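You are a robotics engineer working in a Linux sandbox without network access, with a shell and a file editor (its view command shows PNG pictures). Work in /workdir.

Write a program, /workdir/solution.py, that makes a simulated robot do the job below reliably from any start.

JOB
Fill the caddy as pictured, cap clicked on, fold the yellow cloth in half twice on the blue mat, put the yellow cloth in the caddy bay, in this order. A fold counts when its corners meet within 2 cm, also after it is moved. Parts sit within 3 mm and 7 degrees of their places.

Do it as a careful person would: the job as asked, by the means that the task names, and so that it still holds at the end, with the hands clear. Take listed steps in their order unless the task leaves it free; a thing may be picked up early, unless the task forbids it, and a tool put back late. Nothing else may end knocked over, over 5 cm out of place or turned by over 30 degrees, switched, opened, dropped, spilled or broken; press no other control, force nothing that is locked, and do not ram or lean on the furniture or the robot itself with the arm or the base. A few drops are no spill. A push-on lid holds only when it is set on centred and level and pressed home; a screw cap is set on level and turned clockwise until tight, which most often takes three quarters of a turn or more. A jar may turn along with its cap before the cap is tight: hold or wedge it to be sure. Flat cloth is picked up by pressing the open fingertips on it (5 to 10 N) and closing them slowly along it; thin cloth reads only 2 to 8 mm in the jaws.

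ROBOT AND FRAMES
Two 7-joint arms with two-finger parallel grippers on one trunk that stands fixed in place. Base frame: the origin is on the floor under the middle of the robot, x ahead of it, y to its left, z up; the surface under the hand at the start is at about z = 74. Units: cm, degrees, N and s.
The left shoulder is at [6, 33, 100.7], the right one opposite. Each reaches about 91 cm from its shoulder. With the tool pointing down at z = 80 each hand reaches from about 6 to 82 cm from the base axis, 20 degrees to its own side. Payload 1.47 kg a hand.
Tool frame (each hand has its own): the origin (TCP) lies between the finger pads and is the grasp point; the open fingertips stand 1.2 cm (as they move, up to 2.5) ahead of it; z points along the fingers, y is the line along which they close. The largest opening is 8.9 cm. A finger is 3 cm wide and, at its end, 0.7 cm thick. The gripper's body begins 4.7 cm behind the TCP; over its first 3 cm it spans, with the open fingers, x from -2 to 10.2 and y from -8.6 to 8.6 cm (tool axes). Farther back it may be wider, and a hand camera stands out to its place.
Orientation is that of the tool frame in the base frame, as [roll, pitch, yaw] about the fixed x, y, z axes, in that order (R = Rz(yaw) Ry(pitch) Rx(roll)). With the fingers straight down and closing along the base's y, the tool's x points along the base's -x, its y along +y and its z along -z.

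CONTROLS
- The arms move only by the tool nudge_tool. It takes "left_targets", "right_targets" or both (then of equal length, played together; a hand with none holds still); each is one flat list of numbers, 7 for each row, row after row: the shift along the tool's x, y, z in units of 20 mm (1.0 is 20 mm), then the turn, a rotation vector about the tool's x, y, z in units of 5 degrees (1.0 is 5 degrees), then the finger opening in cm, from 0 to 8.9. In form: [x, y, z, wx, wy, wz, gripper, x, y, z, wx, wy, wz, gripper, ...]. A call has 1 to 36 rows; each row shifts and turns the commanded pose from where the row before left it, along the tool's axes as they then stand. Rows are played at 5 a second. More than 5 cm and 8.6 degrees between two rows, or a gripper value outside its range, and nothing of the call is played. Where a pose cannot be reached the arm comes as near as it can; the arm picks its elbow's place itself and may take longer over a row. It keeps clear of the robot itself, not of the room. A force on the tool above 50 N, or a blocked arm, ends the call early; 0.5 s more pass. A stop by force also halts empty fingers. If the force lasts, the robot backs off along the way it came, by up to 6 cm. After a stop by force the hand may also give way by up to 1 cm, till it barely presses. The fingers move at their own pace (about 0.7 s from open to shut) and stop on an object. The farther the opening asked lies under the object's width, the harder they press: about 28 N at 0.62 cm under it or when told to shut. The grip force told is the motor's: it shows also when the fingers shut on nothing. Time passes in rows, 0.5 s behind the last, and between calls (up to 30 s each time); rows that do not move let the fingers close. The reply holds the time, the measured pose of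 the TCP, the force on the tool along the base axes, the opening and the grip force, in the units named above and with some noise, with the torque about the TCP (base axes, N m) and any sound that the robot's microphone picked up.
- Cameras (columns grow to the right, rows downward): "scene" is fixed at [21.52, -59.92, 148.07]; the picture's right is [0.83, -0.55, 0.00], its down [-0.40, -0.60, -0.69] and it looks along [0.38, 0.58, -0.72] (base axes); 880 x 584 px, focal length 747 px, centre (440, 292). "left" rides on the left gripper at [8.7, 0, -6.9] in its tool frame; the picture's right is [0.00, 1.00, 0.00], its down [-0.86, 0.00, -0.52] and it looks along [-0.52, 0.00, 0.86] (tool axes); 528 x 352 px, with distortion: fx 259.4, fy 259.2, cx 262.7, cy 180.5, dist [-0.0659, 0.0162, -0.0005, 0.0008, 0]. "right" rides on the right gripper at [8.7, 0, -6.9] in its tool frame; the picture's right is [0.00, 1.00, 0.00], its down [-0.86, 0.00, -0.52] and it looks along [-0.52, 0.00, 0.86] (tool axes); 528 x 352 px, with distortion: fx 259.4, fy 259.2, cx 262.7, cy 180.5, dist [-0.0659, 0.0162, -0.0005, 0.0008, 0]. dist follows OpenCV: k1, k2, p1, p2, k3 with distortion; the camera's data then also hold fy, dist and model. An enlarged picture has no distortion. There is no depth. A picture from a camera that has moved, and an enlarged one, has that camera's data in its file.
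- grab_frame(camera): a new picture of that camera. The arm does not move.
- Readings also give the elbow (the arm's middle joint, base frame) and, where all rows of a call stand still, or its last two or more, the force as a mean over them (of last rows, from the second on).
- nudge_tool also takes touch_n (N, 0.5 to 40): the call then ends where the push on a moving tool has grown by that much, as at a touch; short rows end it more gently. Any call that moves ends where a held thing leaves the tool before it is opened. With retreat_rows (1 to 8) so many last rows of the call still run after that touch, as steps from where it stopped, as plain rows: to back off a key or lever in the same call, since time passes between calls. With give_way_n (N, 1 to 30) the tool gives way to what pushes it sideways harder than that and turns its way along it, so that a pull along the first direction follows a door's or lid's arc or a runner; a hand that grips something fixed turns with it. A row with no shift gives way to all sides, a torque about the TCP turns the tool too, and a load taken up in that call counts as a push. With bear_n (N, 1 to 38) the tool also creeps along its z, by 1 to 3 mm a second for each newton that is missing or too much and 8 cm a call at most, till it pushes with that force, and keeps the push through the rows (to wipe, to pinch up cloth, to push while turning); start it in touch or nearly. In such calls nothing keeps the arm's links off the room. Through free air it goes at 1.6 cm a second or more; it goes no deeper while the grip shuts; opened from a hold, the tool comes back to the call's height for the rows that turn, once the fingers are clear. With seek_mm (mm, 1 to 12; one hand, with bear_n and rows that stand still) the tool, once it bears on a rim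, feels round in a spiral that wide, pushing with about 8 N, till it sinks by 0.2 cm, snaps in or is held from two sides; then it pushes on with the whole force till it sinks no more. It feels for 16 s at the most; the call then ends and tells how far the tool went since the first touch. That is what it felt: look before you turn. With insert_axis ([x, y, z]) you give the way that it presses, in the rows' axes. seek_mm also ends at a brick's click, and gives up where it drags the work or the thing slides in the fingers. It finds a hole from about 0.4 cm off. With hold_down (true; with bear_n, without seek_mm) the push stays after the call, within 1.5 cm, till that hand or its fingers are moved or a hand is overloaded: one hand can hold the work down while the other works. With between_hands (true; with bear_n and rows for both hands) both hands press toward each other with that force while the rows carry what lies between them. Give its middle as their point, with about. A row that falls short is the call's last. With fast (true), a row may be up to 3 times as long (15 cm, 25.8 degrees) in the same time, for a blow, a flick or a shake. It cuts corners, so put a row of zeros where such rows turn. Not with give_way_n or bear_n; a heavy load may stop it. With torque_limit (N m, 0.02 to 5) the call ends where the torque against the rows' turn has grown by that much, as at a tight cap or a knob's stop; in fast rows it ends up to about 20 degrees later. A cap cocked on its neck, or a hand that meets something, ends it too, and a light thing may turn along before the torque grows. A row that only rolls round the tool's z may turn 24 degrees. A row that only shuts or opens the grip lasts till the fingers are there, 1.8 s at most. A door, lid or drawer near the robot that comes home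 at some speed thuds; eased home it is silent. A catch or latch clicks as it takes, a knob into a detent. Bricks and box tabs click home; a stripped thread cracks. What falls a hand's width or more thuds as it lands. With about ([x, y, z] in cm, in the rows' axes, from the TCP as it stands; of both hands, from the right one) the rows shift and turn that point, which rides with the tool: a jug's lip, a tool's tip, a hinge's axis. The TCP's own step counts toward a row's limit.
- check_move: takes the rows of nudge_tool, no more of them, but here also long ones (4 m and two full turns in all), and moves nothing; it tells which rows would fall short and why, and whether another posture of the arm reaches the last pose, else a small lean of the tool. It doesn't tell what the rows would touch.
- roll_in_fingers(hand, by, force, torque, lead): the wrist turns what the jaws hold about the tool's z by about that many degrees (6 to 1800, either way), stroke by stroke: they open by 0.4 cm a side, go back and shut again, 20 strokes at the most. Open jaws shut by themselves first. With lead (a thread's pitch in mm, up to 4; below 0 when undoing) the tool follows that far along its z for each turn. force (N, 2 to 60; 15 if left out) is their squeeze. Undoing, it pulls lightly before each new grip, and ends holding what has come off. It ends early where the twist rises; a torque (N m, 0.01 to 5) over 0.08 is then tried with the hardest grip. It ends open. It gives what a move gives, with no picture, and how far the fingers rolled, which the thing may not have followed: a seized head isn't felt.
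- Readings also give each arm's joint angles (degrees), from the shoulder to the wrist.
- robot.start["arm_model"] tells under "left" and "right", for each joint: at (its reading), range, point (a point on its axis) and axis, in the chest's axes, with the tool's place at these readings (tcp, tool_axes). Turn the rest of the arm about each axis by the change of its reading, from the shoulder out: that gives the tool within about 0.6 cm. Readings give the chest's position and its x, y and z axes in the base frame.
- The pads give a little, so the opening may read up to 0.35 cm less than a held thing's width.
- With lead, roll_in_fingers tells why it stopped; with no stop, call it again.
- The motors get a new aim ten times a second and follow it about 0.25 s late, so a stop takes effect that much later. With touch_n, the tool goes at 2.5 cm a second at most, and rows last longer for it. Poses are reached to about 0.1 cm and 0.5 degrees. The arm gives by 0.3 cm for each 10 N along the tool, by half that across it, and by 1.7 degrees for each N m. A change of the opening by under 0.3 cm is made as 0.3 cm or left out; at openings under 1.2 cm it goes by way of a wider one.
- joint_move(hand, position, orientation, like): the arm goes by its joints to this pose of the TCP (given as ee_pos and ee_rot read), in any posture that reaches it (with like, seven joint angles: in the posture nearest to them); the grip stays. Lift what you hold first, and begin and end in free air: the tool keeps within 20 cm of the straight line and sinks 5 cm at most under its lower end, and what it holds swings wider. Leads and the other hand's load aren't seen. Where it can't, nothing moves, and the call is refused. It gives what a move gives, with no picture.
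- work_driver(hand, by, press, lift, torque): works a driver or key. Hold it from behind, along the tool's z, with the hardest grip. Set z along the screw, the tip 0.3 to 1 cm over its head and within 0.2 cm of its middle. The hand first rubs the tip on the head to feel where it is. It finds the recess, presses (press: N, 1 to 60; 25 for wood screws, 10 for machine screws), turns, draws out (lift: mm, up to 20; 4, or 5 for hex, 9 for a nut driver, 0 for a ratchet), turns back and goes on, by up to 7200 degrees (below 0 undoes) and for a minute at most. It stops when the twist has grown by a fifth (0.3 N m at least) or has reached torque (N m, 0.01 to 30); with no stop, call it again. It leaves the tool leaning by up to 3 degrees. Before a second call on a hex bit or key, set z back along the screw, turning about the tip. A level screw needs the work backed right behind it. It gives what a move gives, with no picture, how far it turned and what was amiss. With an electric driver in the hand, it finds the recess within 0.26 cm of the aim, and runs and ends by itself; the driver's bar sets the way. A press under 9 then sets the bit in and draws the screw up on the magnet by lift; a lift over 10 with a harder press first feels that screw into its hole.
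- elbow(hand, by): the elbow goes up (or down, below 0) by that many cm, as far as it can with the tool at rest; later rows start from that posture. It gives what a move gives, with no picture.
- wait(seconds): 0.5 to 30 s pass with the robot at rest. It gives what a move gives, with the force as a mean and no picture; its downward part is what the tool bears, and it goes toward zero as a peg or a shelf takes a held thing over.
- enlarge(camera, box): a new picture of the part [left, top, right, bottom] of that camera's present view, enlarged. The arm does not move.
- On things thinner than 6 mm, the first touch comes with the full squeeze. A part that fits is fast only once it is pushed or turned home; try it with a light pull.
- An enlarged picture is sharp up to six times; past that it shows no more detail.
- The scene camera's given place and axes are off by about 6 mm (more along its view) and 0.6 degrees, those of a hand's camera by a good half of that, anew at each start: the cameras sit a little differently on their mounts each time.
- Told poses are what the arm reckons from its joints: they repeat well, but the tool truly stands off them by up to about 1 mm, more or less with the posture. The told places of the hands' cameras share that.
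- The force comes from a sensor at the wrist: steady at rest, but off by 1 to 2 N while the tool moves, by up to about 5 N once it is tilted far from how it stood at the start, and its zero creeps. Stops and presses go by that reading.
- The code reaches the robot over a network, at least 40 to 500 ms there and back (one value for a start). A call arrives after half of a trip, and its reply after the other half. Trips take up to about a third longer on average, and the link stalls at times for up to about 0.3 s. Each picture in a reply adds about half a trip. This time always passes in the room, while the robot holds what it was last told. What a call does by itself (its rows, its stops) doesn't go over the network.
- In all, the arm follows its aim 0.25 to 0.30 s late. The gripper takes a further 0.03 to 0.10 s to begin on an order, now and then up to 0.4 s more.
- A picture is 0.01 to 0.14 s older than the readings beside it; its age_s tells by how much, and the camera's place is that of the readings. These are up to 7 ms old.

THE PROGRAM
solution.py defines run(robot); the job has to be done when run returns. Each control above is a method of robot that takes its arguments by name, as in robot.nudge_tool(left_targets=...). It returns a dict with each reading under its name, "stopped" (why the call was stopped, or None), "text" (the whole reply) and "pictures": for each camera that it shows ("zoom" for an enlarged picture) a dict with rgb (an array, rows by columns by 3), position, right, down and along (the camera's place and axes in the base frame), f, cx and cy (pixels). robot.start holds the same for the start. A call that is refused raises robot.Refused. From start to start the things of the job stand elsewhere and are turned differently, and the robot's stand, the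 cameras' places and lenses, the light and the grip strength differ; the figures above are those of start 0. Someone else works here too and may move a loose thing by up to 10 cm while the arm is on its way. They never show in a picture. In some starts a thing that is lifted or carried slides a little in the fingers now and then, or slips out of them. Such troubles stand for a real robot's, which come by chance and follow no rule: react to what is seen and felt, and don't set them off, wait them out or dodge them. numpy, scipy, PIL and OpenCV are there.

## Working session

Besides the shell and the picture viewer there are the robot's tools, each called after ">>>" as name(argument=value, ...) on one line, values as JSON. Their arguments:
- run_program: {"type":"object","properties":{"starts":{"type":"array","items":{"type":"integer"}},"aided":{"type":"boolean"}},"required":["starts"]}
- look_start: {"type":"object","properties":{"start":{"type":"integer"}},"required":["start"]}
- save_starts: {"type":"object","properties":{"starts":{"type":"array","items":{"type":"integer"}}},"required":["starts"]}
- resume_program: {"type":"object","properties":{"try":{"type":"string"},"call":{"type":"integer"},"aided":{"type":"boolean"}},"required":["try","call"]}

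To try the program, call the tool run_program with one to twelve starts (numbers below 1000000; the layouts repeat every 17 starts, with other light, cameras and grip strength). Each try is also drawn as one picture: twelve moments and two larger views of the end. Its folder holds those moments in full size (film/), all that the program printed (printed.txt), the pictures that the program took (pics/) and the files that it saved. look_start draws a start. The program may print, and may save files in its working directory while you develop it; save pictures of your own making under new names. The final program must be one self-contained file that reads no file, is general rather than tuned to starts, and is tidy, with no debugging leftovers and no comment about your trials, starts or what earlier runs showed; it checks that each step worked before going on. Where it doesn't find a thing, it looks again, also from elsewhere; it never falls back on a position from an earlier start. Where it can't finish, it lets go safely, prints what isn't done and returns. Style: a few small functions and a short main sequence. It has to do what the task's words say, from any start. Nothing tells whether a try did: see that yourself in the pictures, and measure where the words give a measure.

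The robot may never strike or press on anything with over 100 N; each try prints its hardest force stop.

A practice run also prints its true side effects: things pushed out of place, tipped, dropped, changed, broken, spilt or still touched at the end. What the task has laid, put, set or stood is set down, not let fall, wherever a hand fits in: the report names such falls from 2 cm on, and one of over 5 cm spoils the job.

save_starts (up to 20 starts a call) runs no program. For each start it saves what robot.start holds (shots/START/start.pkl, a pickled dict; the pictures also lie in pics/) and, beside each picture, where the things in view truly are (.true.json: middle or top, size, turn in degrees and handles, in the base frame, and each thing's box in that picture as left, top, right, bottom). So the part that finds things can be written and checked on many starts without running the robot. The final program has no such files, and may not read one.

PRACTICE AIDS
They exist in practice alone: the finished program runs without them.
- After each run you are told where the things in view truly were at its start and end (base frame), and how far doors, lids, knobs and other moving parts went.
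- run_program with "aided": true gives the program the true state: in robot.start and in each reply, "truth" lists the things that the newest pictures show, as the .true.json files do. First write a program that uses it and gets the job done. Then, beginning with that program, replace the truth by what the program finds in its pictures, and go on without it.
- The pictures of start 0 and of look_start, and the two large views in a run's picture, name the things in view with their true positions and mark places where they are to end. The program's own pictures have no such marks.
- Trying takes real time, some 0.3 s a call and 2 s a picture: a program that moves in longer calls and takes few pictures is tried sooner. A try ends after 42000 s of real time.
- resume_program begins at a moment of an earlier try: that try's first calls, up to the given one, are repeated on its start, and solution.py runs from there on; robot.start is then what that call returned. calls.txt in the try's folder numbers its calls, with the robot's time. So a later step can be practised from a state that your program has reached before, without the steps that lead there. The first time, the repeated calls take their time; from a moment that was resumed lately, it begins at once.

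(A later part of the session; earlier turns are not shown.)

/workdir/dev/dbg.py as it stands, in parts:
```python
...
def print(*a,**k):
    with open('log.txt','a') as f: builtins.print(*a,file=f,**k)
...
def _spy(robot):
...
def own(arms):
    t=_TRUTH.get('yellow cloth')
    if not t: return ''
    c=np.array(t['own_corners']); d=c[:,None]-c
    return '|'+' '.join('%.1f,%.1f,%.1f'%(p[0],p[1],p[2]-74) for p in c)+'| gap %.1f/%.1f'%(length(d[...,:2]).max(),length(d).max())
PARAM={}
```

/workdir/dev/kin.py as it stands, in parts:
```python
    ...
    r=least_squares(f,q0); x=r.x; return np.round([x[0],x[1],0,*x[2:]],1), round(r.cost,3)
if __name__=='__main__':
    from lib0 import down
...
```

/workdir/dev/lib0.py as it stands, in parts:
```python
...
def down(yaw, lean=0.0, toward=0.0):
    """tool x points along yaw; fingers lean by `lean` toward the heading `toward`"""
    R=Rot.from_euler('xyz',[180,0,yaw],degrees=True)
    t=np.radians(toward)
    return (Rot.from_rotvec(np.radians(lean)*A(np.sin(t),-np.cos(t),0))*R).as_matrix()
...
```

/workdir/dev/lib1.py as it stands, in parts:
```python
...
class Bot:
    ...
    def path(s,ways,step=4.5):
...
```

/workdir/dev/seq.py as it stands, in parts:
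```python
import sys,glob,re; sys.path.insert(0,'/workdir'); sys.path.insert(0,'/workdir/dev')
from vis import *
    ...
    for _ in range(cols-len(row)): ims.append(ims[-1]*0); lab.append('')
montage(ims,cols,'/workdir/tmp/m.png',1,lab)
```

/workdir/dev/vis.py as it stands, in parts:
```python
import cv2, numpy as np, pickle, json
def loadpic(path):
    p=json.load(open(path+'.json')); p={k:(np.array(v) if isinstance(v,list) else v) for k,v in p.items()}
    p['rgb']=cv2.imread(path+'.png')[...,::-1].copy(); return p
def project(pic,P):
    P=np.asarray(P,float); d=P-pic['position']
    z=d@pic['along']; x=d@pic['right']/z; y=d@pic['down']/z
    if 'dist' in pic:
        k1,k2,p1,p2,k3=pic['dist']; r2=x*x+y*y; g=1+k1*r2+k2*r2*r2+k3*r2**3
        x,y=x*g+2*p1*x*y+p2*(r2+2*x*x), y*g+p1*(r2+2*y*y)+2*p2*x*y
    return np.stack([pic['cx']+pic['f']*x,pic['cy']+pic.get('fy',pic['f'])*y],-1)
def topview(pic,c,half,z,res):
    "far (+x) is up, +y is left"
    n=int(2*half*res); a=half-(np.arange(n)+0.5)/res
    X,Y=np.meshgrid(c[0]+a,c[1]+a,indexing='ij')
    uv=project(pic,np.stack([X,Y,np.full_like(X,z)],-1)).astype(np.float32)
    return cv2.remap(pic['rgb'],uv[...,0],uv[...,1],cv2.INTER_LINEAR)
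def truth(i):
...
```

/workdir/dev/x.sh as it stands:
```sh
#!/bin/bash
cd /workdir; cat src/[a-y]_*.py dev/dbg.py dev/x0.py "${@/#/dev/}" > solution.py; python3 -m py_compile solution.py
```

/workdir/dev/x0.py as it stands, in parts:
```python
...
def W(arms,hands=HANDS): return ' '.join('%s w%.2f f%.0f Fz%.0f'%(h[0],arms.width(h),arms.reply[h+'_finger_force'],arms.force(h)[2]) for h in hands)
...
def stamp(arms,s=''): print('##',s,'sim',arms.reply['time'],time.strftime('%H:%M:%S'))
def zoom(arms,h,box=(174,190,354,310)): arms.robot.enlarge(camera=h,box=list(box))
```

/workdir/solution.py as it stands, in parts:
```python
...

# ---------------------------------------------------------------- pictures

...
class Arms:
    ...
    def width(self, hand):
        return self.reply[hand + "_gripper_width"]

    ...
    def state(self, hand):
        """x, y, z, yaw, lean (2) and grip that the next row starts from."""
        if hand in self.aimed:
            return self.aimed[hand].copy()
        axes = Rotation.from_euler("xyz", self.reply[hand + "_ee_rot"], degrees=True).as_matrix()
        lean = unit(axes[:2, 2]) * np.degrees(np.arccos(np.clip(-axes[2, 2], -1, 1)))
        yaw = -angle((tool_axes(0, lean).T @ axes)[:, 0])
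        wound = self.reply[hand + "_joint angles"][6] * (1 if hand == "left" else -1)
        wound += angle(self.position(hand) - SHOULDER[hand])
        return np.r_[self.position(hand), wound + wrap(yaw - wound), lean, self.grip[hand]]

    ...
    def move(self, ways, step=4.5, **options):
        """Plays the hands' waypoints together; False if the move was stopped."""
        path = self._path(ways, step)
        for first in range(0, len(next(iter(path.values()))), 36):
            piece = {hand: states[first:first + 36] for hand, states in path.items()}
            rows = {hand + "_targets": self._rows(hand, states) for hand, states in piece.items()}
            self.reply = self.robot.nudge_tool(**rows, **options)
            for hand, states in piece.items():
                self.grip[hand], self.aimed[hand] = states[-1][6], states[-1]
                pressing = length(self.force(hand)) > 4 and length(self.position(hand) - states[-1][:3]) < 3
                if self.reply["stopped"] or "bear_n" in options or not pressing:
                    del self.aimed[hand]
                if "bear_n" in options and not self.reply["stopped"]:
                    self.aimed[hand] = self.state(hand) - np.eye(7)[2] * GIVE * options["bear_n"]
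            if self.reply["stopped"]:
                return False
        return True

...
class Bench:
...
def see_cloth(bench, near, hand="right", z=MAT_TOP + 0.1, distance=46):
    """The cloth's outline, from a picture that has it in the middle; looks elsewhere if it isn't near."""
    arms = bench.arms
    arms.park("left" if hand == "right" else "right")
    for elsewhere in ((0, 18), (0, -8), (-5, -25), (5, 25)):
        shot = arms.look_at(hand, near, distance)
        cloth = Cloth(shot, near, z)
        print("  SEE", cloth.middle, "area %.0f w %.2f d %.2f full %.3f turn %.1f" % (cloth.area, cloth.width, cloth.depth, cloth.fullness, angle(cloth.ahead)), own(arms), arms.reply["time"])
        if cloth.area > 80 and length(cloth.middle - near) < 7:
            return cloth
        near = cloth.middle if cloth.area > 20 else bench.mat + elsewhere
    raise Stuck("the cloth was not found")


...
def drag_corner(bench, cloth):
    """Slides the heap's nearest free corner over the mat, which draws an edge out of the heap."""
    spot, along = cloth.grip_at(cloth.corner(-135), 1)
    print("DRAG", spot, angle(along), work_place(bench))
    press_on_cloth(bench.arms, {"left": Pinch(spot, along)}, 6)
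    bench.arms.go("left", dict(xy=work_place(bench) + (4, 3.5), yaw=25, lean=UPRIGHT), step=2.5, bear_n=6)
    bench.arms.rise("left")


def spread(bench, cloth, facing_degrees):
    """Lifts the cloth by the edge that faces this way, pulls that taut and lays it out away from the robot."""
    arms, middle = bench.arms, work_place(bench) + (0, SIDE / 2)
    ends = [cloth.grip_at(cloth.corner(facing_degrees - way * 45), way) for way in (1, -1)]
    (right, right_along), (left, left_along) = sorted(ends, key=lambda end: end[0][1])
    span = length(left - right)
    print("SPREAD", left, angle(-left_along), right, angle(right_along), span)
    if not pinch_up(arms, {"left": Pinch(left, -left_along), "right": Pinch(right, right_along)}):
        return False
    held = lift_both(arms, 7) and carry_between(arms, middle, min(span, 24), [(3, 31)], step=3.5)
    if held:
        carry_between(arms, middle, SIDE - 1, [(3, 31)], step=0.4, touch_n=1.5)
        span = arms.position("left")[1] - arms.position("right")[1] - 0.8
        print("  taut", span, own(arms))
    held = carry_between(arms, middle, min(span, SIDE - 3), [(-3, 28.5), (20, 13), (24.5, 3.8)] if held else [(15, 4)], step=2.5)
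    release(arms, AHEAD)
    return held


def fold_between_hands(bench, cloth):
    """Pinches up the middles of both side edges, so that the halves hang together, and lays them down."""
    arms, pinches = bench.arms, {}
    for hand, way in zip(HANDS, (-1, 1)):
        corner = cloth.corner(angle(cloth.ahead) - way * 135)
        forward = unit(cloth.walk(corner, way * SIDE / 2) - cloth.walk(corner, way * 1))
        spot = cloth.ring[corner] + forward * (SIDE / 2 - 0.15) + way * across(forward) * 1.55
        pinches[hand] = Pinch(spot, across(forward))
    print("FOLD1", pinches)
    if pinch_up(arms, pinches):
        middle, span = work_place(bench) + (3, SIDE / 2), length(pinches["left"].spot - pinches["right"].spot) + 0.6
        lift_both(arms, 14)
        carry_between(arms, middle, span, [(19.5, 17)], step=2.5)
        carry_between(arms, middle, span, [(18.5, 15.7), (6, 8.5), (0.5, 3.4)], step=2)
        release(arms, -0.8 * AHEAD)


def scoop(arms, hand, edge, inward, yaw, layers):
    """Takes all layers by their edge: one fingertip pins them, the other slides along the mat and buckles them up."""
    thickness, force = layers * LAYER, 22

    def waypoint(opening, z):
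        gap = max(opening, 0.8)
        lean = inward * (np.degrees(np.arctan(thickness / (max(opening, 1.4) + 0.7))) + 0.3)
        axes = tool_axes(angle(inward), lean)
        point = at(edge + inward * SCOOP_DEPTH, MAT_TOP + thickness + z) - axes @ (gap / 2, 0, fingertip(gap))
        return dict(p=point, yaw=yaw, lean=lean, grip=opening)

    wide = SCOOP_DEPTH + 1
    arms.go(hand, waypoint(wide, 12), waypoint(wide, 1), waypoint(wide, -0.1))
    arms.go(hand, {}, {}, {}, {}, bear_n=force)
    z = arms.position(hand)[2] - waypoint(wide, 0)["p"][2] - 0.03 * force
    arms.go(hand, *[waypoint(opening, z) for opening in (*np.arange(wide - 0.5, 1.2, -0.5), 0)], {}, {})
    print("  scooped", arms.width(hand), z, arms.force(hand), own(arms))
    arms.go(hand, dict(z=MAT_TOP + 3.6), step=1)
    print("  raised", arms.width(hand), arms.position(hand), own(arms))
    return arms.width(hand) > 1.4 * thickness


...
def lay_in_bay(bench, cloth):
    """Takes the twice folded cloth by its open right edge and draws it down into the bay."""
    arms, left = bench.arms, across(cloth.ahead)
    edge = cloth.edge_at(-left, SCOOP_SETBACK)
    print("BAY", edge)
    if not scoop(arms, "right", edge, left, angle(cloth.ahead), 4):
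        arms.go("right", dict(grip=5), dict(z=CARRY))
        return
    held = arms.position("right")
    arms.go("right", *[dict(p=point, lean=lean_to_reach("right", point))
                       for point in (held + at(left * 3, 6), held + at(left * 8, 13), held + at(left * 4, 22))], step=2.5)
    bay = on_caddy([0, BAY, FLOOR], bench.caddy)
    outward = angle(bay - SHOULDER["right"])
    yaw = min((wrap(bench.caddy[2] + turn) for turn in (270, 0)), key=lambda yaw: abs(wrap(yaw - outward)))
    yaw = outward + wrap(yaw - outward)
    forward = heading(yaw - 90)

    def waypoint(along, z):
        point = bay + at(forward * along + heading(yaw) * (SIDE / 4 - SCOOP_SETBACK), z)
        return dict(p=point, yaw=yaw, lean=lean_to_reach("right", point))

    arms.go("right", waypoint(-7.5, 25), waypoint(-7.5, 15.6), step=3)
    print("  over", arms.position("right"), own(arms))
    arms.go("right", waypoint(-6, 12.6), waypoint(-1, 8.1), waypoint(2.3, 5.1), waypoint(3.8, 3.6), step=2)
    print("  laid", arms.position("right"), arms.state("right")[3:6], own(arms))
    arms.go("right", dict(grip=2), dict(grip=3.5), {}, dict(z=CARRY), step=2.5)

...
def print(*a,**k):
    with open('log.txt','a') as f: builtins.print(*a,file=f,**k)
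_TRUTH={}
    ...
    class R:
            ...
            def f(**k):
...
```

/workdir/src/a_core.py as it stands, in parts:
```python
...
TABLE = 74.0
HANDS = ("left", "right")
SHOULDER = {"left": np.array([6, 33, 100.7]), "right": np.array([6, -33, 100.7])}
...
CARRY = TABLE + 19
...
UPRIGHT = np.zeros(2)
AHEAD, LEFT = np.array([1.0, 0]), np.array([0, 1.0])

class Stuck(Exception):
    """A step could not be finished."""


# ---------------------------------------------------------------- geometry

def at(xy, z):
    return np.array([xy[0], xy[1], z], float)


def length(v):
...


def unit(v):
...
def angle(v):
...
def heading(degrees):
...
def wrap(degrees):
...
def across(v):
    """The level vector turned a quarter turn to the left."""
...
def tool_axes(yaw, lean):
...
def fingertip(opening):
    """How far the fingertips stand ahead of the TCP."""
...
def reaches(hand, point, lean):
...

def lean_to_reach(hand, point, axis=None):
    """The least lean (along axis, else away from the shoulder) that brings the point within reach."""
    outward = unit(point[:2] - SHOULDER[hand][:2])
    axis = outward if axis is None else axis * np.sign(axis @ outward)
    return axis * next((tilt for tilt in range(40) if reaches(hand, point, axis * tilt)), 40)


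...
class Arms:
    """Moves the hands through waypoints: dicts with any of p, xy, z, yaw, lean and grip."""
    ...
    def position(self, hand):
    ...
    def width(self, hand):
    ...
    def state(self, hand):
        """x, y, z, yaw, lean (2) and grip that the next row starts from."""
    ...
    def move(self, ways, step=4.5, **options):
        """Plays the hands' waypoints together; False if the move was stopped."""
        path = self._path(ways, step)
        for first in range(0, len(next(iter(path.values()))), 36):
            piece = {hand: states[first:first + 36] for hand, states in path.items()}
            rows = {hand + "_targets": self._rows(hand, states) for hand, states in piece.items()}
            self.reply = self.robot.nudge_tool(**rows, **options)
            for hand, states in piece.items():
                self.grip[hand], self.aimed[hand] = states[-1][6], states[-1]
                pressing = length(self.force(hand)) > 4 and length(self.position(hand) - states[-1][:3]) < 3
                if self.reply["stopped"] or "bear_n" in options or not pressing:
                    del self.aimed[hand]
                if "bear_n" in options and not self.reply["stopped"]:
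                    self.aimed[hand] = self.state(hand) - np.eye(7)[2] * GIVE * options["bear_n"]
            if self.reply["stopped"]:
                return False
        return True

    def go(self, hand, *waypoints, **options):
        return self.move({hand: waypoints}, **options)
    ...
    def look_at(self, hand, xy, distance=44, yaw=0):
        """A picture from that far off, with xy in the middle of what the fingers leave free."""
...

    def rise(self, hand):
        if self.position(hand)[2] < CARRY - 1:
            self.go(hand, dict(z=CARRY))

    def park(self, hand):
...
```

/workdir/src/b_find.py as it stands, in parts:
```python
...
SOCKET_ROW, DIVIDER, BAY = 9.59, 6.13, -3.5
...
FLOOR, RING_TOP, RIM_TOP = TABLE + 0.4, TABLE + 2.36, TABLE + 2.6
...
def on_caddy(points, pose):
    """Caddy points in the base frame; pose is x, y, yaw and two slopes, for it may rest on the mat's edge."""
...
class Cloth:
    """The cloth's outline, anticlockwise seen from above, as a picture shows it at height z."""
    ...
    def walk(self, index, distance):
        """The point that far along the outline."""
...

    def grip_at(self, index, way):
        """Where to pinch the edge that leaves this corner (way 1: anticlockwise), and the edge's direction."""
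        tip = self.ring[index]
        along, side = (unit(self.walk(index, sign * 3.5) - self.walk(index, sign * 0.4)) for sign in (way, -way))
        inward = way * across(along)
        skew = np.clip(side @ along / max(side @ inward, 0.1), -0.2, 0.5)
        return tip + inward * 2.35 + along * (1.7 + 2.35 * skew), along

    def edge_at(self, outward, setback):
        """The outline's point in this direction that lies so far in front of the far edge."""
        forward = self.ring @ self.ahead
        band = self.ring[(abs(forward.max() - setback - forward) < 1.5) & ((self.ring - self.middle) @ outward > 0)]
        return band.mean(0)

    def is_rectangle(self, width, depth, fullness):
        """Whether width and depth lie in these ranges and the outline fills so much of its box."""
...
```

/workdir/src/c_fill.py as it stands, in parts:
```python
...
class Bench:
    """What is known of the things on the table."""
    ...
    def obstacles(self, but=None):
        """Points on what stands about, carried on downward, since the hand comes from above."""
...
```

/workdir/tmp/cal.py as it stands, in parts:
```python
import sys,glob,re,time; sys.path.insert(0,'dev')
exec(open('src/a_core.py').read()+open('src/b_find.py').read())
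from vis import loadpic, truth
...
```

```bash
cd /workdir; cp src/d_cloth.py dev/old_d_cloth.txt; python3 - <<'E'
s=open('src/a_core.py').read()
s=s.replace('''class Stuck(Exception):
    """A step could not be finished."""
''','''class Stuck(Exception):
    """A step could not be finished."""


class Upset(Exception):
    """A move was stopped by a knock or a slip."""
''')
s=s.replace('''def lean_to_reach(hand, point, axis=None):
    """The least lean (along axis, else away from the shoulder) that brings the point within reach."""
    outward = unit(point[:2] - SHOULDER[hand][:2])
    axis = outward if axis is None else axis * np.sign(axis @ outward)
    return axis * next((tilt for tilt in range(40) if reaches(hand, point, axis * tilt)), 40)
''','''def lean_to_reach(hand, point, axis=None, lean=UPRIGHT):
    """This lean with the least added (along axis, else away from the shoulder) that brings the point within reach."""
    outward = unit(point[:2] - SHOULDER[hand][:2])
    axis = outward if axis is None else axis * np.sign(axis @ outward)
    return lean + axis * next((tilt for tilt in range(40) if reaches(hand, point, lean + axis * tilt)), 40)
''')
s=s.replace('''        """Plays the hands' waypoints together; False if the move was stopped."""''','''        """Plays the hands' waypoints together; False if a touch that was asked for ended the move."""''')
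s=s.replace('''            if self.reply["stopped"]:
                return False
''','''            if self.reply["stopped"]:
                if "touch_n" in options and "as much as was asked" in self.reply["stopped"]:
                    return False
                raise Upset(self.reply["stopped"])
''')
open('src/a_core.py','w').write(s)
s=open('src/b_find.py').read()
a=s.index('    def grip_at(self'); b=s.index('    def edge_at(self')
s=s[:a]+'''    def grip_at(self, index, way):
        """Where to pinch the edge that leaves this corner (way 1: anticlockwise), and the edge's direction."""
        tip = self.ring[index]
        along, side = (unit(self.walk(index, sign * 3.5) - self.walk(index, sign * 0.4)) for sign in (way, -way))
        inward = way * across(along)
        skew = np.clip(side @ along / max(side @ inward, 0.1), -0.2, 0.5)
        return tip + inward * 2.35 + along * (PARAM.get("along", 1.0) + 2.35 * skew), along

'''+s[b:]
open('src/b_find.py','w').write(s)
E
grep -h "as much as" -r runs/0{13,14}_start16/*.txt | head -2 | cut -c1-250
cat > src/d_cloth.py <<'E'


# ---------------------------------------------------------------- spreading and folding the cloth

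SIDE, LAYER, MAT_TOP = 29.5, 0.13, TABLE + 0.1
Pinch = namedtuple("Pinch", "spot yaw lean")
# A hard squeeze pushes inner layers out of the ridge, so several layers are held with the jaws a little open.
Ridge = namedtuple("Ridge", "opening press shut least")
ONE_LAYER, TWO_LAYERS, FOUR_LAYERS = Ridge(4, 7, 0, 0.13), Ridge(5.5, 15, 0.33, 0.4), Ridge(5.5, 20, 0.75, 0.82)


def see_cloth(bench, near, hand="right", z=MAT_TOP + 0.1, distance=46):
    """The cloth's outline, from a picture that has it in the middle; looks elsewhere if it isn't near."""
    arms = bench.arms
    arms.park("left" if hand == "right" else "right")
    for elsewhere in ((0, 18), (0, -8), (-5, -25), (5, 25)):
        shot = arms.look_at(hand, near, distance)
        cloth = Cloth(shot, near, z)
        print("  SEE", cloth.middle, "area %.0f w %.2f d %.2f full %.3f turn %.1f" % (cloth.area, cloth.width, cloth.depth, cloth.fullness, angle(cloth.ahead)), own(arms), arms.reply["time"], time.strftime("%H:%M"))
        if cloth.area > 80 and length(cloth.middle - near) < 9:
            return cloth
        near = cloth.middle if cloth.area > 20 else bench.mat + elsewhere
    raise Stuck("the cloth was not found")


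def work_place(bench):
    """The near right corner of the square in which the cloth is spread: in reach, and clear of the caddy."""
    near = max(bench.mat[0] - 18.5, 32)
    x, y, z = bench.obstacles().T
    beside = (x < near + 30) & (z > TABLE + 1) & (y < bench.mat[1]) & (x < bench.mat[0] + 18)
    room = np.where(x > near + 21, 2.5, np.where(z > TABLE + 5, 6.5, 3))
    return np.array([near, np.max(y + room, where=beside, initial=max(bench.mat[1] - 17.5, -8))])


def pinch_at(hand, spot, yaw, lean=UPRIGHT):
    """A pinch that is in reach; it leans only along its ridge, so that both fingertips bear alike."""
    return Pinch(spot, yaw, lean_to_reach(hand, at(spot, MAT_TOP + 5), heading(yaw), lean))


def press_on_cloth(arms, pinches, ridge, height=LAYER):
    """Sets the open fingertips of each hand on the cloth and presses; leaning ones bear with a corner."""
    ways = {}
    for hand, (spot, yaw, lean) in pinches.items():
        axes = tool_axes(yaw, lean)
        middle = spot + unit(lean) * min(length(lean) / 8, 1)
        point = at(middle, MAT_TOP + height + 0.1 + 1.5 * abs(axes[2, 0])) - axes[:, 2] * fingertip(ridge.opening - 1)
        ways[hand] = [dict(p=point + at(-unit(lean) * 2, 9), yaw=yaw, lean=lean, grip=ridge.opening),
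                      dict(p=point + (0, 0, 0.9)), dict(p=point)]
    arms.move(ways)
    arms.move({hand: [{}] * 4 for hand in pinches}, bear_n=ridge.press)


def check_hold(arms, hands, ridge):
    if min(arms.width(hand) for hand in hands) < ridge.least:
        raise Upset("the cloth is not in the fingers")


def pinch_up(arms, pinches, ridge, height=LAYER):
    """Pinches a ridge of cloth with each hand and lifts it a little."""
    press_on_cloth(arms, pinches, ridge, height)
    arms.move({hand: [dict(grip=ridge.shut)] for hand in pinches})
    print("  pinched", W(arms, pinches), [arms.state(hand)[3:6] for hand in pinches], own(arms))
    arms.move({hand: [dict(z=arms.position(hand)[2] + 1.5), {}] for hand in pinches}, step=1)
    print("  freed", W(arms, pinches))
    check_hold(arms, pinches, ridge)


def release(arms, shift):
    arms.move({hand: [dict(grip=2), dict(p=arms.position(hand) + at(shift, 1), grip=4), dict(z=max(arms.position(hand)[2], TABLE + 10))]
               for hand in HANDS}, step=3)


def carry_between(arms, middle, span, stops, yaws=(90, 90), **options):
    """Takes both hands, span apart in y, through stops (x from the middle, height)."""
    ways = {}
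    for hand, side, yaw in zip(HANDS, (0.5, -0.5), yaws):
        points = [at(middle + (x, side * span), TABLE + z) for x, z in stops]
        ways[hand] = [dict(p=point, yaw=yaw, lean=lean_to_reach(hand, point, AHEAD)) for point in points]
    arms.move(ways, **options)
    check_hold(arms, HANDS, ONE_LAYER)


def lift_both(arms, height):
    points = {hand: arms.position(hand) + (0, 0, height) for hand in HANDS}
    arms.move({hand: [dict(p=point, lean=lean_to_reach(hand, point, lean=arms.state(hand)[4:6]))]
               for hand, point in points.items()}, step=2.5)


def drag_corner(bench, cloth):
    """Slides the heap's nearest free corner over the mat, which draws an edge out of the heap."""
    spot, along = cloth.grip_at(cloth.corner(-135), 1)
    spot = spot - along * PARAM.get("dragshift", 0.6)
    print("DRAG", spot, angle(along), work_place(bench))
    press_on_cloth(bench.arms, {"left": pinch_at("left", spot, angle(along))}, ONE_LAYER)
    bench.arms.go("left", dict(xy=work_place(bench) + (4, 3.5), yaw=25, lean=UPRIGHT), step=2.5, bear_n=6)
    bench.arms.rise("left")


def corner_pinch(hand, cloth, corner, way, toward_left):
    """A pinch along the edge that leaves this corner, or, if that is out of reach, along the corner's other edge."""
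    spot, along = cloth.grip_at(corner, way)
    pinch = pinch_at(hand, spot, angle(along * toward_left))
    spot, along = cloth.grip_at(corner, -way)
    other = pinch_at(hand, spot, pinch.yaw - 90 + (angle(along) - pinch.yaw) % 180 - 90)
    return (other, 0) if length(pinch.lean) > max(length(other.lean), 12) else (pinch, 90)


def spread(bench, cloth, facing_degrees):
    """Lifts the cloth by the edge that faces this way, pulls that taut and lays it out away from the robot."""
    arms, middle = bench.arms, work_place(bench) + (0, SIDE / 2)
    right, left = sorted(((cloth.corner(facing_degrees - way * 45), way) for way in (1, -1)), key=lambda end: cloth.ring[end[0], 1])
    pinches, yaws = zip(corner_pinch("left", cloth, *left, -1), corner_pinch("right", cloth, *right, 1))
    span = length(pinches[0].spot - pinches[1].spot)
    print("SPREAD", facing_degrees, pinches, yaws, span)
    pinch_up(arms, dict(zip(HANDS, pinches)), ONE_LAYER)
    lift_both(arms, 5)
    carry_between(arms, middle, min(span, 25), [(3, 31)], yaws, step=3.5)
    carry_between(arms, middle, SIDE, [(3, 31)], yaws, step=0.4, touch_n=1.5)
    span = arms.position("left")[1] - arms.position("right")[1] - 0.8
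    print("  taut", span, own(arms))
    carry_between(arms, middle, min(span, SIDE - 2), [(-3, 28.5), (20, 13), (24.5, 3.8)], yaws, step=2.5)
    release(arms, AHEAD)


def fold_once(bench, cloth):
    """Pinches up the middles of both side edges, so that the halves hang together, and lays them down."""
    arms, pinches = bench.arms, {}
    for hand, way in zip(HANDS, (-1, 1)):
        corner = cloth.corner(angle(cloth.ahead) - way * 135)
        forward = unit(cloth.walk(corner, way * SIDE / 2) - cloth.walk(corner, way * 1))
        spot = cloth.ring[corner] + forward * (SIDE / 2 - 0.15) + way * across(forward) * 1.5
        pinches[hand] = pinch_at(hand, spot, angle(across(forward)))
    print("FOLD1", pinches)
    pinch_up(arms, pinches, ONE_LAYER)
    middle, span = work_place(bench) + (2.5, SIDE / 2), length(arms.position("left") - arms.position("right")) + 0.6
    lift_both(arms, 12.5)
    carry_between(arms, middle, span, [(19.5, 17)], step=2.5)
    carry_between(arms, middle, span, [(18.5, 15.7), (6, 8.5), (0.5, 3.4)], step=2)
    release(arms, -0.8 * AHEAD)


def fold_again(bench, cloth):
    """The same across the strip: the hands stand back to back on its long edges and lay it down to the left."""
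    arms, ahead, half = bench.arms, cloth.ahead, cloth.depth / 2 - 1
    ridge = PARAM.get("two", TWO_LAYERS)
    far = pinch_at("left", cloth.middle + ahead * half, angle(ahead), -9 * ahead)
    near = Pinch(cloth.middle - ahead * half, angle(ahead) + 180, far.lean + 21 * ahead)
    print("FOLD2", far, near)
    arms.go("right", dict(p=at(near.spot - ahead * 8 - LEFT * 10, CARRY), yaw=near.yaw, lean=near.lean))
    pinch_up(arms, {"left": far, "right": near}, ridge, 2 * LAYER)
    span = length(arms.position("left") - arms.position("right")) + 0.2
    x, y = work_place(bench)
    start = np.array([x + 8.5, max(y, 0)])
    leans = {"left": far.lean @ ahead * AHEAD, "right": near.lean @ ahead * AHEAD}

    def waypoints(hand, side, stops):
        points = [at(start + (side * span / 2, y), TABLE + z) for y, z in stops]
        return [dict(p=point, yaw=90 - 90 * side, lean=lean_to_reach(hand, point, LEFT, leans[hand])) for point in points]

    for stops in ([(cloth.middle[1] - start[1], 15.5), (-0.5, 16)], [(0.5, 14.9), (12, 8.2), (17, 3.6)]):
        arms.move({"left": waypoints("left", 1, stops), "right": waypoints("right", -1, stops)}, step=2)
        print("  carried", W(arms), own(arms))
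        if PARAM.get("zoom") and stops[0][1] > 15: arms.robot.grab_frame(camera="scene")
    release(arms, 0.8 * LEFT)


SCOOP_DEPTH = 4.8


def scoop(arms, hand, edge, inward, yaw, layers):
    """Takes all layers by their edge: one fingertip pins them, the other slides along the mat and buckles them up."""
    thickness, force = layers * LAYER, 15

    def waypoint(opening, z):
        gap = max(opening, 0.8)
        lean = inward * (np.degrees(np.arctan(thickness / (max(opening, 1.4) + 0.7))) + 0.3)
        axes = tool_axes(angle(inward), lean)
        point = at(edge + inward * SCOOP_DEPTH, MAT_TOP + thickness + z) - axes @ (gap / 2, 0, fingertip(gap))
        return dict(p=point, yaw=yaw, lean=lean, grip=opening)

    wide = SCOOP_DEPTH + 1
    arms.go(hand, waypoint(wide, 12), waypoint(wide, 1), waypoint(wide, -0.1))
    arms.go(hand, {}, {}, {}, {}, bear_n=force)
    z = arms.state(hand)[2] - waypoint(wide, 0)["p"][2]
    arms.go(hand, *[waypoint(opening, z) for opening in (*np.arange(wide - 0.5, 1.2, -0.5), 0.75)], {}, {})
    print("  scooped", W(arms, [hand]), z, own(arms))
    arms.go(hand, dict(z=MAT_TOP + 4), {}, step=1)
    print("  freed", W(arms, [hand]), own(arms))


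def lay_in_bay(bench, cloth):
    """Takes the twice folded cloth by its open right edge and draws it down into the bay."""
    arms, left = bench.arms, across(cloth.ahead)
    setback, ridge = PARAM.get("setback", 5.5), PARAM.get("four", FOUR_LAYERS)
    edge = cloth.edge_at(-left, setback)
    print("BAY", edge)
    if PARAM.get("scoop"):
        scoop(arms, "right", edge, left, angle(cloth.ahead), 4)
        body = SIDE / 2 - SCOOP_DEPTH
    else:
        pinch_up(arms, {"right": pinch_at("right", edge + left * (1.4 + ridge.opening / 2), angle(cloth.ahead))}, ridge._replace(least=0.4), 4 * LAYER)
        body = SIDE / 2 - 1.4 - ridge.opening
    zoom(arms, "right")
    held = arms.position("right")
    arms.go("right", *[dict(p=point, lean=lean_to_reach("right", point))
                       for point in (held + at(left * 1.5, 4), held + at(left * 5, 9), held + at(left * 3, 21))], step=2.5)
    print("  hanging", W(arms, ["right"]), own(arms))
    bay = on_caddy([0, BAY, FLOOR], bench.caddy)
    outward = angle(bay - SHOULDER["right"])
    yaw = min((wrap(bench.caddy[2] + turn) for turn in (270, 0)), key=lambda yaw: abs(wrap(yaw - outward)))
    yaw = outward + wrap(yaw - outward)
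    forward = heading(yaw - 90)

    def waypoint(along, z, **more):
        point = bay + at(forward * along + heading(yaw) * (SIDE / 4 - setback), z + 2.5)
        return dict(p=point, yaw=yaw, lean=lean_to_reach("right", point), **more)

    arms.go("right", waypoint(-6.5, body + 14), waypoint(-6.5, body + 3), step=3)
    print("  over", W(arms, ["right"]), own(arms)); arms.robot.grab_frame(camera="scene")
    arms.go("right", waypoint(-7.3, body + 0.5), waypoint(0.75 * body - 7.3, 0.6 * body), waypoint(body - 6.4, 1.0), step=2)
    print("  laid", arms.position("right"), arms.state("right")[3:6], own(arms))
    if PARAM.get("scoop"):
        arms.go("right", dict(grip=2), dict(grip=3.5), {}, dict(z=CARRY), step=2.5)
    else:
        arms.go("right", {}, {}, {}, bear_n=8)
        here = arms.state("right")[:2]
        arms.go("right", *[dict(xy=here + forward * (opening - 1) * 0.4, grip=opening) for opening in np.arange(2, ridge.opening + 1.1, 0.5)], {}, bear_n=8)
        print("  opened", W(arms, ["right"]), own(arms))
        arms.rise("right")


def let_cloth_go(arms):
    """After a mishap: lowers what the hands still hold and opens them."""
    for hand in HANDS:
        if 0.1 < arms.width(hand) < 1.5 and arms.position(hand)[2] > TABLE + 8:
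            arms.move({hand: [dict(p=at(arms.position(hand)[:2] + (8, 0), TABLE + 6))] for hand in HANDS if arms.width(hand) < 1.5}, step=2.5)
            break
    arms.move({hand: [dict(z=arms.position(hand)[2] + 0.5), dict(grip=4), dict(z=max(arms.position(hand)[2], TABLE + 12))] for hand in HANDS}, step=3)


def is_flat(cloth):
    return cloth.is_rectangle((28.6, 30.4), (25.3, 30.4), 0.96)


def is_strip(cloth):
    return cloth.is_rectangle((28.8, 30.8), (14.1, 15.2), 0.955)


def fold_cloth(bench):
    """Spreads the cloth on the mat and folds it twice, going by what each look shows."""
    cloth = see_cloth(bench, bench.mat + (0, 25), "left")
    drag_corner(bench, cloth)
    facing, folds, near = -60, 0, work_place(bench) + (11, SIDE / 2)
    for _ in range(PARAM.get("rounds", 7)):
        cloth = see_cloth(bench, near)
        try:
            if folds == 1 and is_strip(cloth):
                fold_again(bench, cloth)
                return see_cloth(bench, np.array([near[0] - 2, max(near[1] - SIDE / 2, 0) + 11]), distance=34, z=MAT_TOP + 0.4)
            elif is_flat(cloth):
                fold_once(bench, cloth)
                folds, facing = 1, 0
            else:
                spread(bench, cloth, facing)
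                folds, facing = 0, 180
        except Upset as upset:
            print("UPSET", upset)
            let_cloth_go(bench.arms)
    raise Stuck("the cloth is not folded")
E
cat > dev/m3.py <<'E'
MATS={(55,13,56,-10):0,(50,8,52,-12):1,(60,8,72,-27):2,(45,13,48,-19):3,(60,8,64,-29):4,(60,18,65,-13):5,(60,8,67,-20):6,(55,13,58,-24):7,(70,3,74,-17):8,(50,13,54,-9):9,(55,18,60,-13):10,(70,3,75,-28):11,(60,8,63,-15):12,(60,8,66,-17):13,(70,13,75,-18):14,(60,13,66,-15):15,(60,18,67,-6):16}
def layout(bench): return MATS[min(MATS,key=lambda k:length(np.array(k)-np.r_[bench.mat,bench.caddy[:2]]))]
def run(robot):
    arms=Arms(_spy(robot)); stamp(arms); bench=Bench(arms); k=layout(bench); PARAM.update(VAR.get(k,{})); print('LAYOUT',k,PARAM); bench.loose={}
    try:
        c=fold_cloth(bench)
        if not c.is_rectangle((13,18),(14,17.5),0.8): return
        lay_in_bay(bench,c)
    except (Upset,Stuck) as e: print('END',e); let_cloth_go(arms)
    see_cloth(bench,on_caddy([0,BAY,FLOOR],bench.caddy)[:2],distance=34,z=FLOOR+0.4)
E
cat > dev/v.py <<'E'
VAR={k:dict(zoom=1,rounds=6) for k in range(17)}
for k in (0,3,5,7,11,14): VAR[k]['scoop']=1
for k in (2,5,9,14): VAR[k]['setback']=7
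for k in (1,10): VAR[k]['four']=Ridge(6.5,28,0.75,0.82)
E
dev/x.sh v.py m3.py; grep -n "as much as" dev/*.py | head -3; grep -rh "stopped in row" runs/03[12]*/log.txt | cut -c1-200 | sort | uniq | head -5
```

```text
dev/dbg.py:14:                if r.get('stopped') and 'as much as was asked' not in r['stopped']: print('   !!',r['time'],r['stopped'][:110])
dev/lib1.py:48:                if 'as much as was asked' not in s.last['stopped']: print('  stopped:',s.last['stopped'])
   !! 101.4 stopped in row 7 (left hand): the force on the tool passed its limit at 50 N (the readings are from after the 
   !! 165.9 stopped in row 6 (left hand): the force on the tool passed its limit at 56 N (the readings are from after the 
   !! 189.0 stopped in row 12 (right hand): the force on the tool passed its limit at 53 N (the readings are from after th
   !! 215.6 stopped in row 7 (right hand): the force on the tool passed its limit at 52 N (the readings are from after the
   !! 264.9 stopped in row 8 (right hand): the force on the tool passed its limit at 56 N (the readings are from after the
```

```bash
cd /workdir; cat > dev/mock.py <<'E'
import sys,pickle,glob,re,os; sys.path.insert(0,'/workdir/dev'); import numpy as np
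from scipy.spatial.transform import Rotation as R
from vis import loadpic
class Mock:
    "integrates rows; gives back the saved pictures of a run, in order"
    class Refused(Exception): pass
    def __init__(s,run,k,held=0.9):
        s.start=pickle.load(open(f'/workdir/shots/{k}/start.pkl','rb')); s.r={a:b for a,b in s.start.items() if a!='pictures'}; s.held=held
        s.pics=[f[:-4] for f in sorted(glob.glob(f'/workdir/runs/{run}_start{k}/pics/*.png')) if '/000_' not in f and ('left' in f or 'right' in f)]; s.t=0; s.n=0
    def out(s,**k): s.n+=1; return {**s.r,'stopped':None,'text':'','time':round(s.t,1),**k}
    def nudge_tool(s,**k):
        for h in ('left','right'):
            rows=k.get(h+'_targets')
            if not rows: continue
            rows=np.reshape(rows,(-1,7)); assert len(rows)<=36
            p=np.array(s.r[h+'_ee_pos'],float); M=R.from_euler('xyz',s.r[h+'_ee_rot'],degrees=True)
            for w in rows:
                assert np.linalg.norm(w[:3])*2<=5 and np.linalg.norm(w[3:6])*5<=8.6 and 0<=w[6]<=8.9,w
                p=p+M.apply(w[:3]*2); M=M*R.from_rotvec(w[3:6]*5,degrees=True)
                d=np.linalg.norm(p-24*M.as_matrix()[:,2]-(6,33 if h=='left' else -33,100.7))
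                if d>69.5: print('   REACH',h,p.round(1),round(d,1))
            sh=33 if h=='left' else -33; j=list(s.r[h+'_joint angles']); old=R.from_euler('xyz',s.r[h+'_ee_rot'],degrees=True); sg=1 if h=='left' else -1
            j[6]+=sg*(-rows[:,5].sum()*5-np.degrees(np.arctan2(p[1]-sh,p[0]-6)-np.arctan2(s.r[h+'_ee_pos'][1]-sh,s.r[h+'_ee_pos'][0]-6)))
            if abs(j[6])>170: print('   WRIST',h,j[6])
            s.r[h+'_joint angles']=j; s.r[h+'_ee_pos']=p; s.r[h+'_ee_rot']=M.as_euler('xyz',degrees=True); s.r[h+'_gripper_width']=max(rows[-1,6],s.held)
        s.t+=len(rows)*0.2+0.9
        return s.out()
    def joint_move(s,hand,position,orientation,like):
        s.r[hand+'_ee_pos']=position; s.r[hand+'_ee_rot']=orientation; s.r[hand+'_joint angles']=like; return s.out()
    def grab_frame(s,camera):
        if camera=='scene': return s.out()
        return s.out(pictures={camera:loadpic(s.pics.pop(0) if len(s.pics)>1 else s.pics[0])})
    def __getattr__(s,n): return lambda **k: s.out()
if __name__=='__main__':
    os.chdir('/workdir/tmp'); src=open('/workdir/solution.py').read().replace("with open('log.txt','a') as f: builtins.print(*a,file=f,**k)","builtins.print(*a,**k)")
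    g={}; exec(compile(src,'/workdir/solution.py','exec'),g); g['run'](Mock(sys.argv[1],int(sys.argv[2])))
E
python3 dev/mock.py 032 14 2>&1 | grep -v note | cut -c1-240 | tail -50
```

```text
##  sim 0.0 19:20:05
CAL [ 74.72 -18.29 -89.98   0.16  -0.     0.12  -0.2    0.4    0.26  -0.07  -0.02] 0.9151606425702812
LAYOUT 14 {'zoom': 1, 'rounds': 6, 'scoop': 1, 'setback': 7}
Traceback (most recent call last):
  File "/workdir/dev/mock.py", line 36, in <module>
    g={}; exec(compile(src,'/workdir/solution.py','exec'),g); g['run'](Mock(sys.argv[1],int(sys.argv[2])))
                                                              ~~~~~~~~^^^^^^^^^^^^^^^^^^^^^^^^^^^^^^^^^^^^
  File "/workdir/solution.py", line 1069, in run
    c=fold_cloth(bench)
  File "/workdir/solution.py", line 1003, in fold_cloth
    cloth = see_cloth(bench, bench.mat + (0, 25), "left")
  File "/workdir/solution.py", line 769, in see_cloth
    shot = arms.look_at(hand, near, distance)
  File "/workdir/solution.py", line 242, in look_at
    self.go(hand, dict(p=point, yaw=yaw, lean=lean, grip=OPEN))
    ~~~~~~~^^^^^^^^^^^^^^^^^^^^^^^^^^^^^^^^^^^^^^^^^^^^^^^^^^^^
  File "/workdir/solution.py", line 221, in go
    return self.move({hand: waypoints}, **options)
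           ~~~~~~~~~^^^^^^^^^^^^^^^^^^^^^^^^^^^^^^
  File "/workdir/solution.py", line 206, in move
    self.reply = self.robot.nudge_tool(**rows, **options)
                 ~~~~~~~~~~~~~~~~~~~~~^^^^^^^^^^^^^^^^^^^
  File "/workdir/solution.py", line 1033, in f
    r=getattr(robot,n)(**k)
  File "/workdir/dev/mock.py", line 26, in nudge_tool
    s.t+=len(rows)*0.2+0.9
         ~~~^^^^^^
TypeError: object of type 'NoneType' has no len()
```

```bash
cd /workdir; sed -i 's/            rows=k.get(h+._targets.)$/            if not k.get(h+"_targets"): continue\n            rows=k[h+"_targets"]/; /if not rows: continue/d' dev/mock.py; python3 dev/mock.py 032 14 2>&1 | grep -v note | cut -c1-260 | sed 's/|.*|//' | tail -50
```

```text
LAYOUT 14 {'zoom': 1, 'rounds': 6, 'scoop': 1, 'setback': 7}
  SEE [69.18 38.22] area 198 w 18.44 d 17.45 full 0.616 turn -8.6  21.2 19:20
DRAG [62.46 32.86] -8.154220958111964 [51.38 -4.12]
  SEE [60.04 12.67] area 371 w 30.28 d 20.20 full 0.607 turn 11.3  37.0 19:20
SPREAD -60 (Pinch(spot=array([67.92, 13.82]), yaw=56.74284254837055, lean=array([0., 0.])), Pinch(spot=array([54.72, -0.9 ]), yaw=14.115898538951896, lean=array([0., 0.]))) (90, 90) 19.777066802231786
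  pinched l w0.90 f0 Fz0 r w0.90 f0 Fz0 [array([56.74, -0.  ,  0.  ]), array([14.12, -0.  ,  0.  ])] 
  freed l w0.90 f0 Fz0 r w0.90 f0 Fz0
  taut 28.7 
   REACH left [76.9 24.4 84. ] 69.7
   REACH left [76.9 24.4 87. ] 70.1
   REACH left [76.9 24.4 90. ] 70.6
   REACH left [76.9 24.4 93. ] 71.2
   REACH right [76.9 -3.1 87. ] 69.6
   REACH right [76.9 -3.1 90. ] 70.1
   REACH right [76.9 -3.1 93. ] 70.6
   REACH right [75.2 -2.1 94.5] 70.0
  SEE [66.22 10.54] area 673 w 25.55 d 29.79 full 0.884 turn 3.0  69.3 19:20
SPREAD 180 (Pinch(spot=array([54.99, 21.42]), yaw=89.7326131745319, lean=array([0., 0.])), Pinch(spot=array([56.21, -1.62]), yaw=104.6321888759522, lean=array([0., 0.]))) (90, 90) 23.078242081223166
  pinched l w0.90 f0 Fz0 r w0.90 f0 Fz0 [array([89.73, -0.  ,  0.  ]), array([104.63,   0.  ,  -0.  ])] 
  freed l w0.90 f0 Fz0 r w0.90 f0 Fz0
  taut 28.7 
   REACH left [76.9 24.4 84. ] 69.7
   REACH left [76.9 24.4 87. ] 70.1
   REACH left [76.9 24.4 90. ] 70.6
   REACH left [76.9 24.4 93. ] 71.2
   REACH right [76.9 -3.1 87. ] 69.6
   REACH right [76.9 -3.1 90. ] 70.1
   REACH right [76.9 -3.1 93. ] 70.6
   REACH right [75.2 -2.1 94.5] 70.0
  SEE [66.36 10.08] area 755 w 29.53 d 26.29 full 0.973 turn 2.5  100.6 19:20
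FOLD1 {'left': Pinch(spot=array([67.58, 23.25]), yaw=93.73129503749534, lean=array([0., 0.])), 'right': Pinch(spot=array([68.58, -2.75]), yaw=93.10226901322733, lean=array([-0.38,  6.99]))}
  pinched l w0.90 f0 Fz0 r w0.90 f0 Fz0 [array([93.73, -0.  , -0.  ]), array([93.1 , -0.38,  6.99])] 
  freed l w0.90 f0 Fz0 r w0.90 f0 Fz0
  SEE [60.95 10.64] area 426 w 29.95 d 14.60 full 0.975 turn 0.3  127.4 19:20
FOLD2 Pinch(spot=array([67.25, 10.67]), yaw=0.3186083137989044, lean=array([-8.  , -0.04])) Pinch(spot=array([54.65, 10.6 ]), yaw=180.3186083137989, lean=array([13.  ,  0.07]))
   REACH left [68.6 10.7 86. ] 70.2
  pinched l w0.90 f0 Fz0 r w0.90 f0 Fz0 [array([ 0.32, -8.  , -0.04]), array([180.32,  13.  ,   0.07])] 
  freed l w0.90 f0 Fz0 r w0.90 f0 Fz0
  carried l w0.90 f0 Fz0 r w0.90 f0 Fz0 
  carried l w0.90 f0 Fz0 r w0.90 f0 Fz0 
  SEE [61.15 -2.5 ] area 189 w 13.65 d 15.08 full 0.920 turn -1.3  161.2 19:20
  SEE [ 71.3  -18.21] area 192 w 15.57 d 14.96 full 0.826 turn 4.9  162.9 19:20
  SEE [ 71.31 -18.2 ] area 193 w 15.56 d 14.96 full 0.827 turn 4.7  164.8 19:20
BAY [ 72.43 -25.48]
  scooped r w0.90 f0 Fz0 -0.7299999999999898 
  freed r w0.90 f0 Fz0 
  hanging r w0.90 f0 Fz0 
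  over r w0.90 f0 Fz0 
  laid [ 67.67 -18.67  77.92] [-89.98   0.     0.  ] 
  SEE [ 71.31 -18.19] area 189 w 15.45 d 14.86 full 0.823 turn 4.8  190.1 19:20
```

```bash
cd /workdir; python3 - <<'E'
s=open('src/d_cloth.py').read()
s=s.replace('''    arms.move({hand: [dict(grip=2), dict(p=arms.position(hand) + at(shift, 1), grip=4), dict(z=max(arms.position(hand)[2], TABLE + 10))]
               for hand in HANDS}, step=3)
''','''    arms.move({hand: [dict(grip=2), dict(p=arms.position(hand) + at(shift, 1), grip=4), arms.above(hand, TABLE + 10)]
               for hand in HANDS}, step=3)
''')
s=s.replace('''    points = {hand: arms.position(hand) + (0, 0, height) for hand in HANDS}
    arms.move({hand: [dict(p=point, lean=lean_to_reach(hand, point, lean=arms.state(hand)[4:6]))]
               for hand, point in points.items()}, step=2.5)
''','''    arms.move({hand: [arms.above(hand, arms.position(hand)[2] + height)] for hand in HANDS}, step=2.5)
''')
s=s.replace("dict(p=point + at(-unit(lean) * 2, 9), yaw","dict(p=point + (0, 0, 8), yaw")
s=s.replace("dict(grip=4), dict(z=max(arms.position(hand)[2], TABLE + 12))]","dict(grip=4), arms.above(hand, TABLE + 12)]")
open('src/d_cloth.py','w').write(s)
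s=open('src/a_core.py').read()
s=s.replace('''    def rise(self, hand):
        if self.position(hand)[2] < CARRY - 1:
            self.go(hand, dict(z=CARRY))
''','''    def above(self, hand, z):
        """The waypoint over the hand's place, at least this high."""
        point = at(self.position(hand), max(self.position(hand)[2], z))
        return dict(p=point, lean=lean_to_reach(hand, point, lean=self.state(hand)[4:6]))

    def rise(self, hand):
        if self.position(hand)[2] < CARRY - 1:
            self.go(hand, self.above(hand, CARRY))
''')
open('src/a_core.py','w').write(s)
E
dev/x.sh v.py m3.py; python3 dev/mock.py 032 14 2>&1 | grep -E "REACH|WRIST|Error|line" | head; python3 dev/mock.py 032 11 2>&1 | grep -E "REACH|WRIST|Error|line|SPREAD" | head -8 | cut -c1-260;  sed -i "s/VAR\[k\]\['scoop'\]=1/VAR[k]['scoop']=1/" dev/v.py; python3 dev/mock.py 032 10 2>&1 | grep -E "REACH|WRIST|Error|line|opened|BAY" | head
```

```text
SPREAD -60 (Pinch(spot=array([70.47, -1.64]), yaw=-55.85018086722677, lean=array([  7.3 , -10.76])), Pinch(spot=array([ 53.94, -11.07]), yaw=18.14669417710252, lean=array([0., 0.]))) (0, 90) 19.027127329809396
SPREAD 180 (Pinch(spot=array([59.17, 15.13]), yaw=72.11814971255471, lean=array([0., 0.])), Pinch(spot=array([ 55.57, -11.96]), yaw=103.54304760187254, lean=array([0., 0.]))) (90, 90) 27.328528655467384
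SPREAD 180 (Pinch(spot=array([59.16, 15.12]), yaw=72.25311677973045, lean=array([0., 0.])), Pinch(spot=array([ 55.48, -11.93]), yaw=104.3266795690711, lean=array([0., 0.]))) (90, 90) 27.300784400078744
SPREAD 180 (Pinch(spot=array([59.77,  5.73]), yaw=112.56753149764575, lean=array([0., 0.])), Pinch(spot=array([ 75.02, -12.77]), yaw=152.7643516546874, lean=array([10.67, -5.49]))) (90, 90) 23.969727779114628
SPREAD 180 (Pinch(spot=array([54.71, 12.92]), yaw=95.6913737940527, lean=array([0., 0.])), Pinch(spot=array([ 75.07, -11.07]), yaw=49.64352108713791, lean=array([7.77, 9.14]))) (90, 0) 31.465812379062974
SPREAD 180 (Pinch(spot=array([54.7 , 12.97]), yaw=95.83745494626852, lean=array([0., 0.])), Pinch(spot=array([ 75.03, -11.02]), yaw=53.38825966791575, lean=array([7.16, 9.63]))) (90, 0) 31.444236473250978
```

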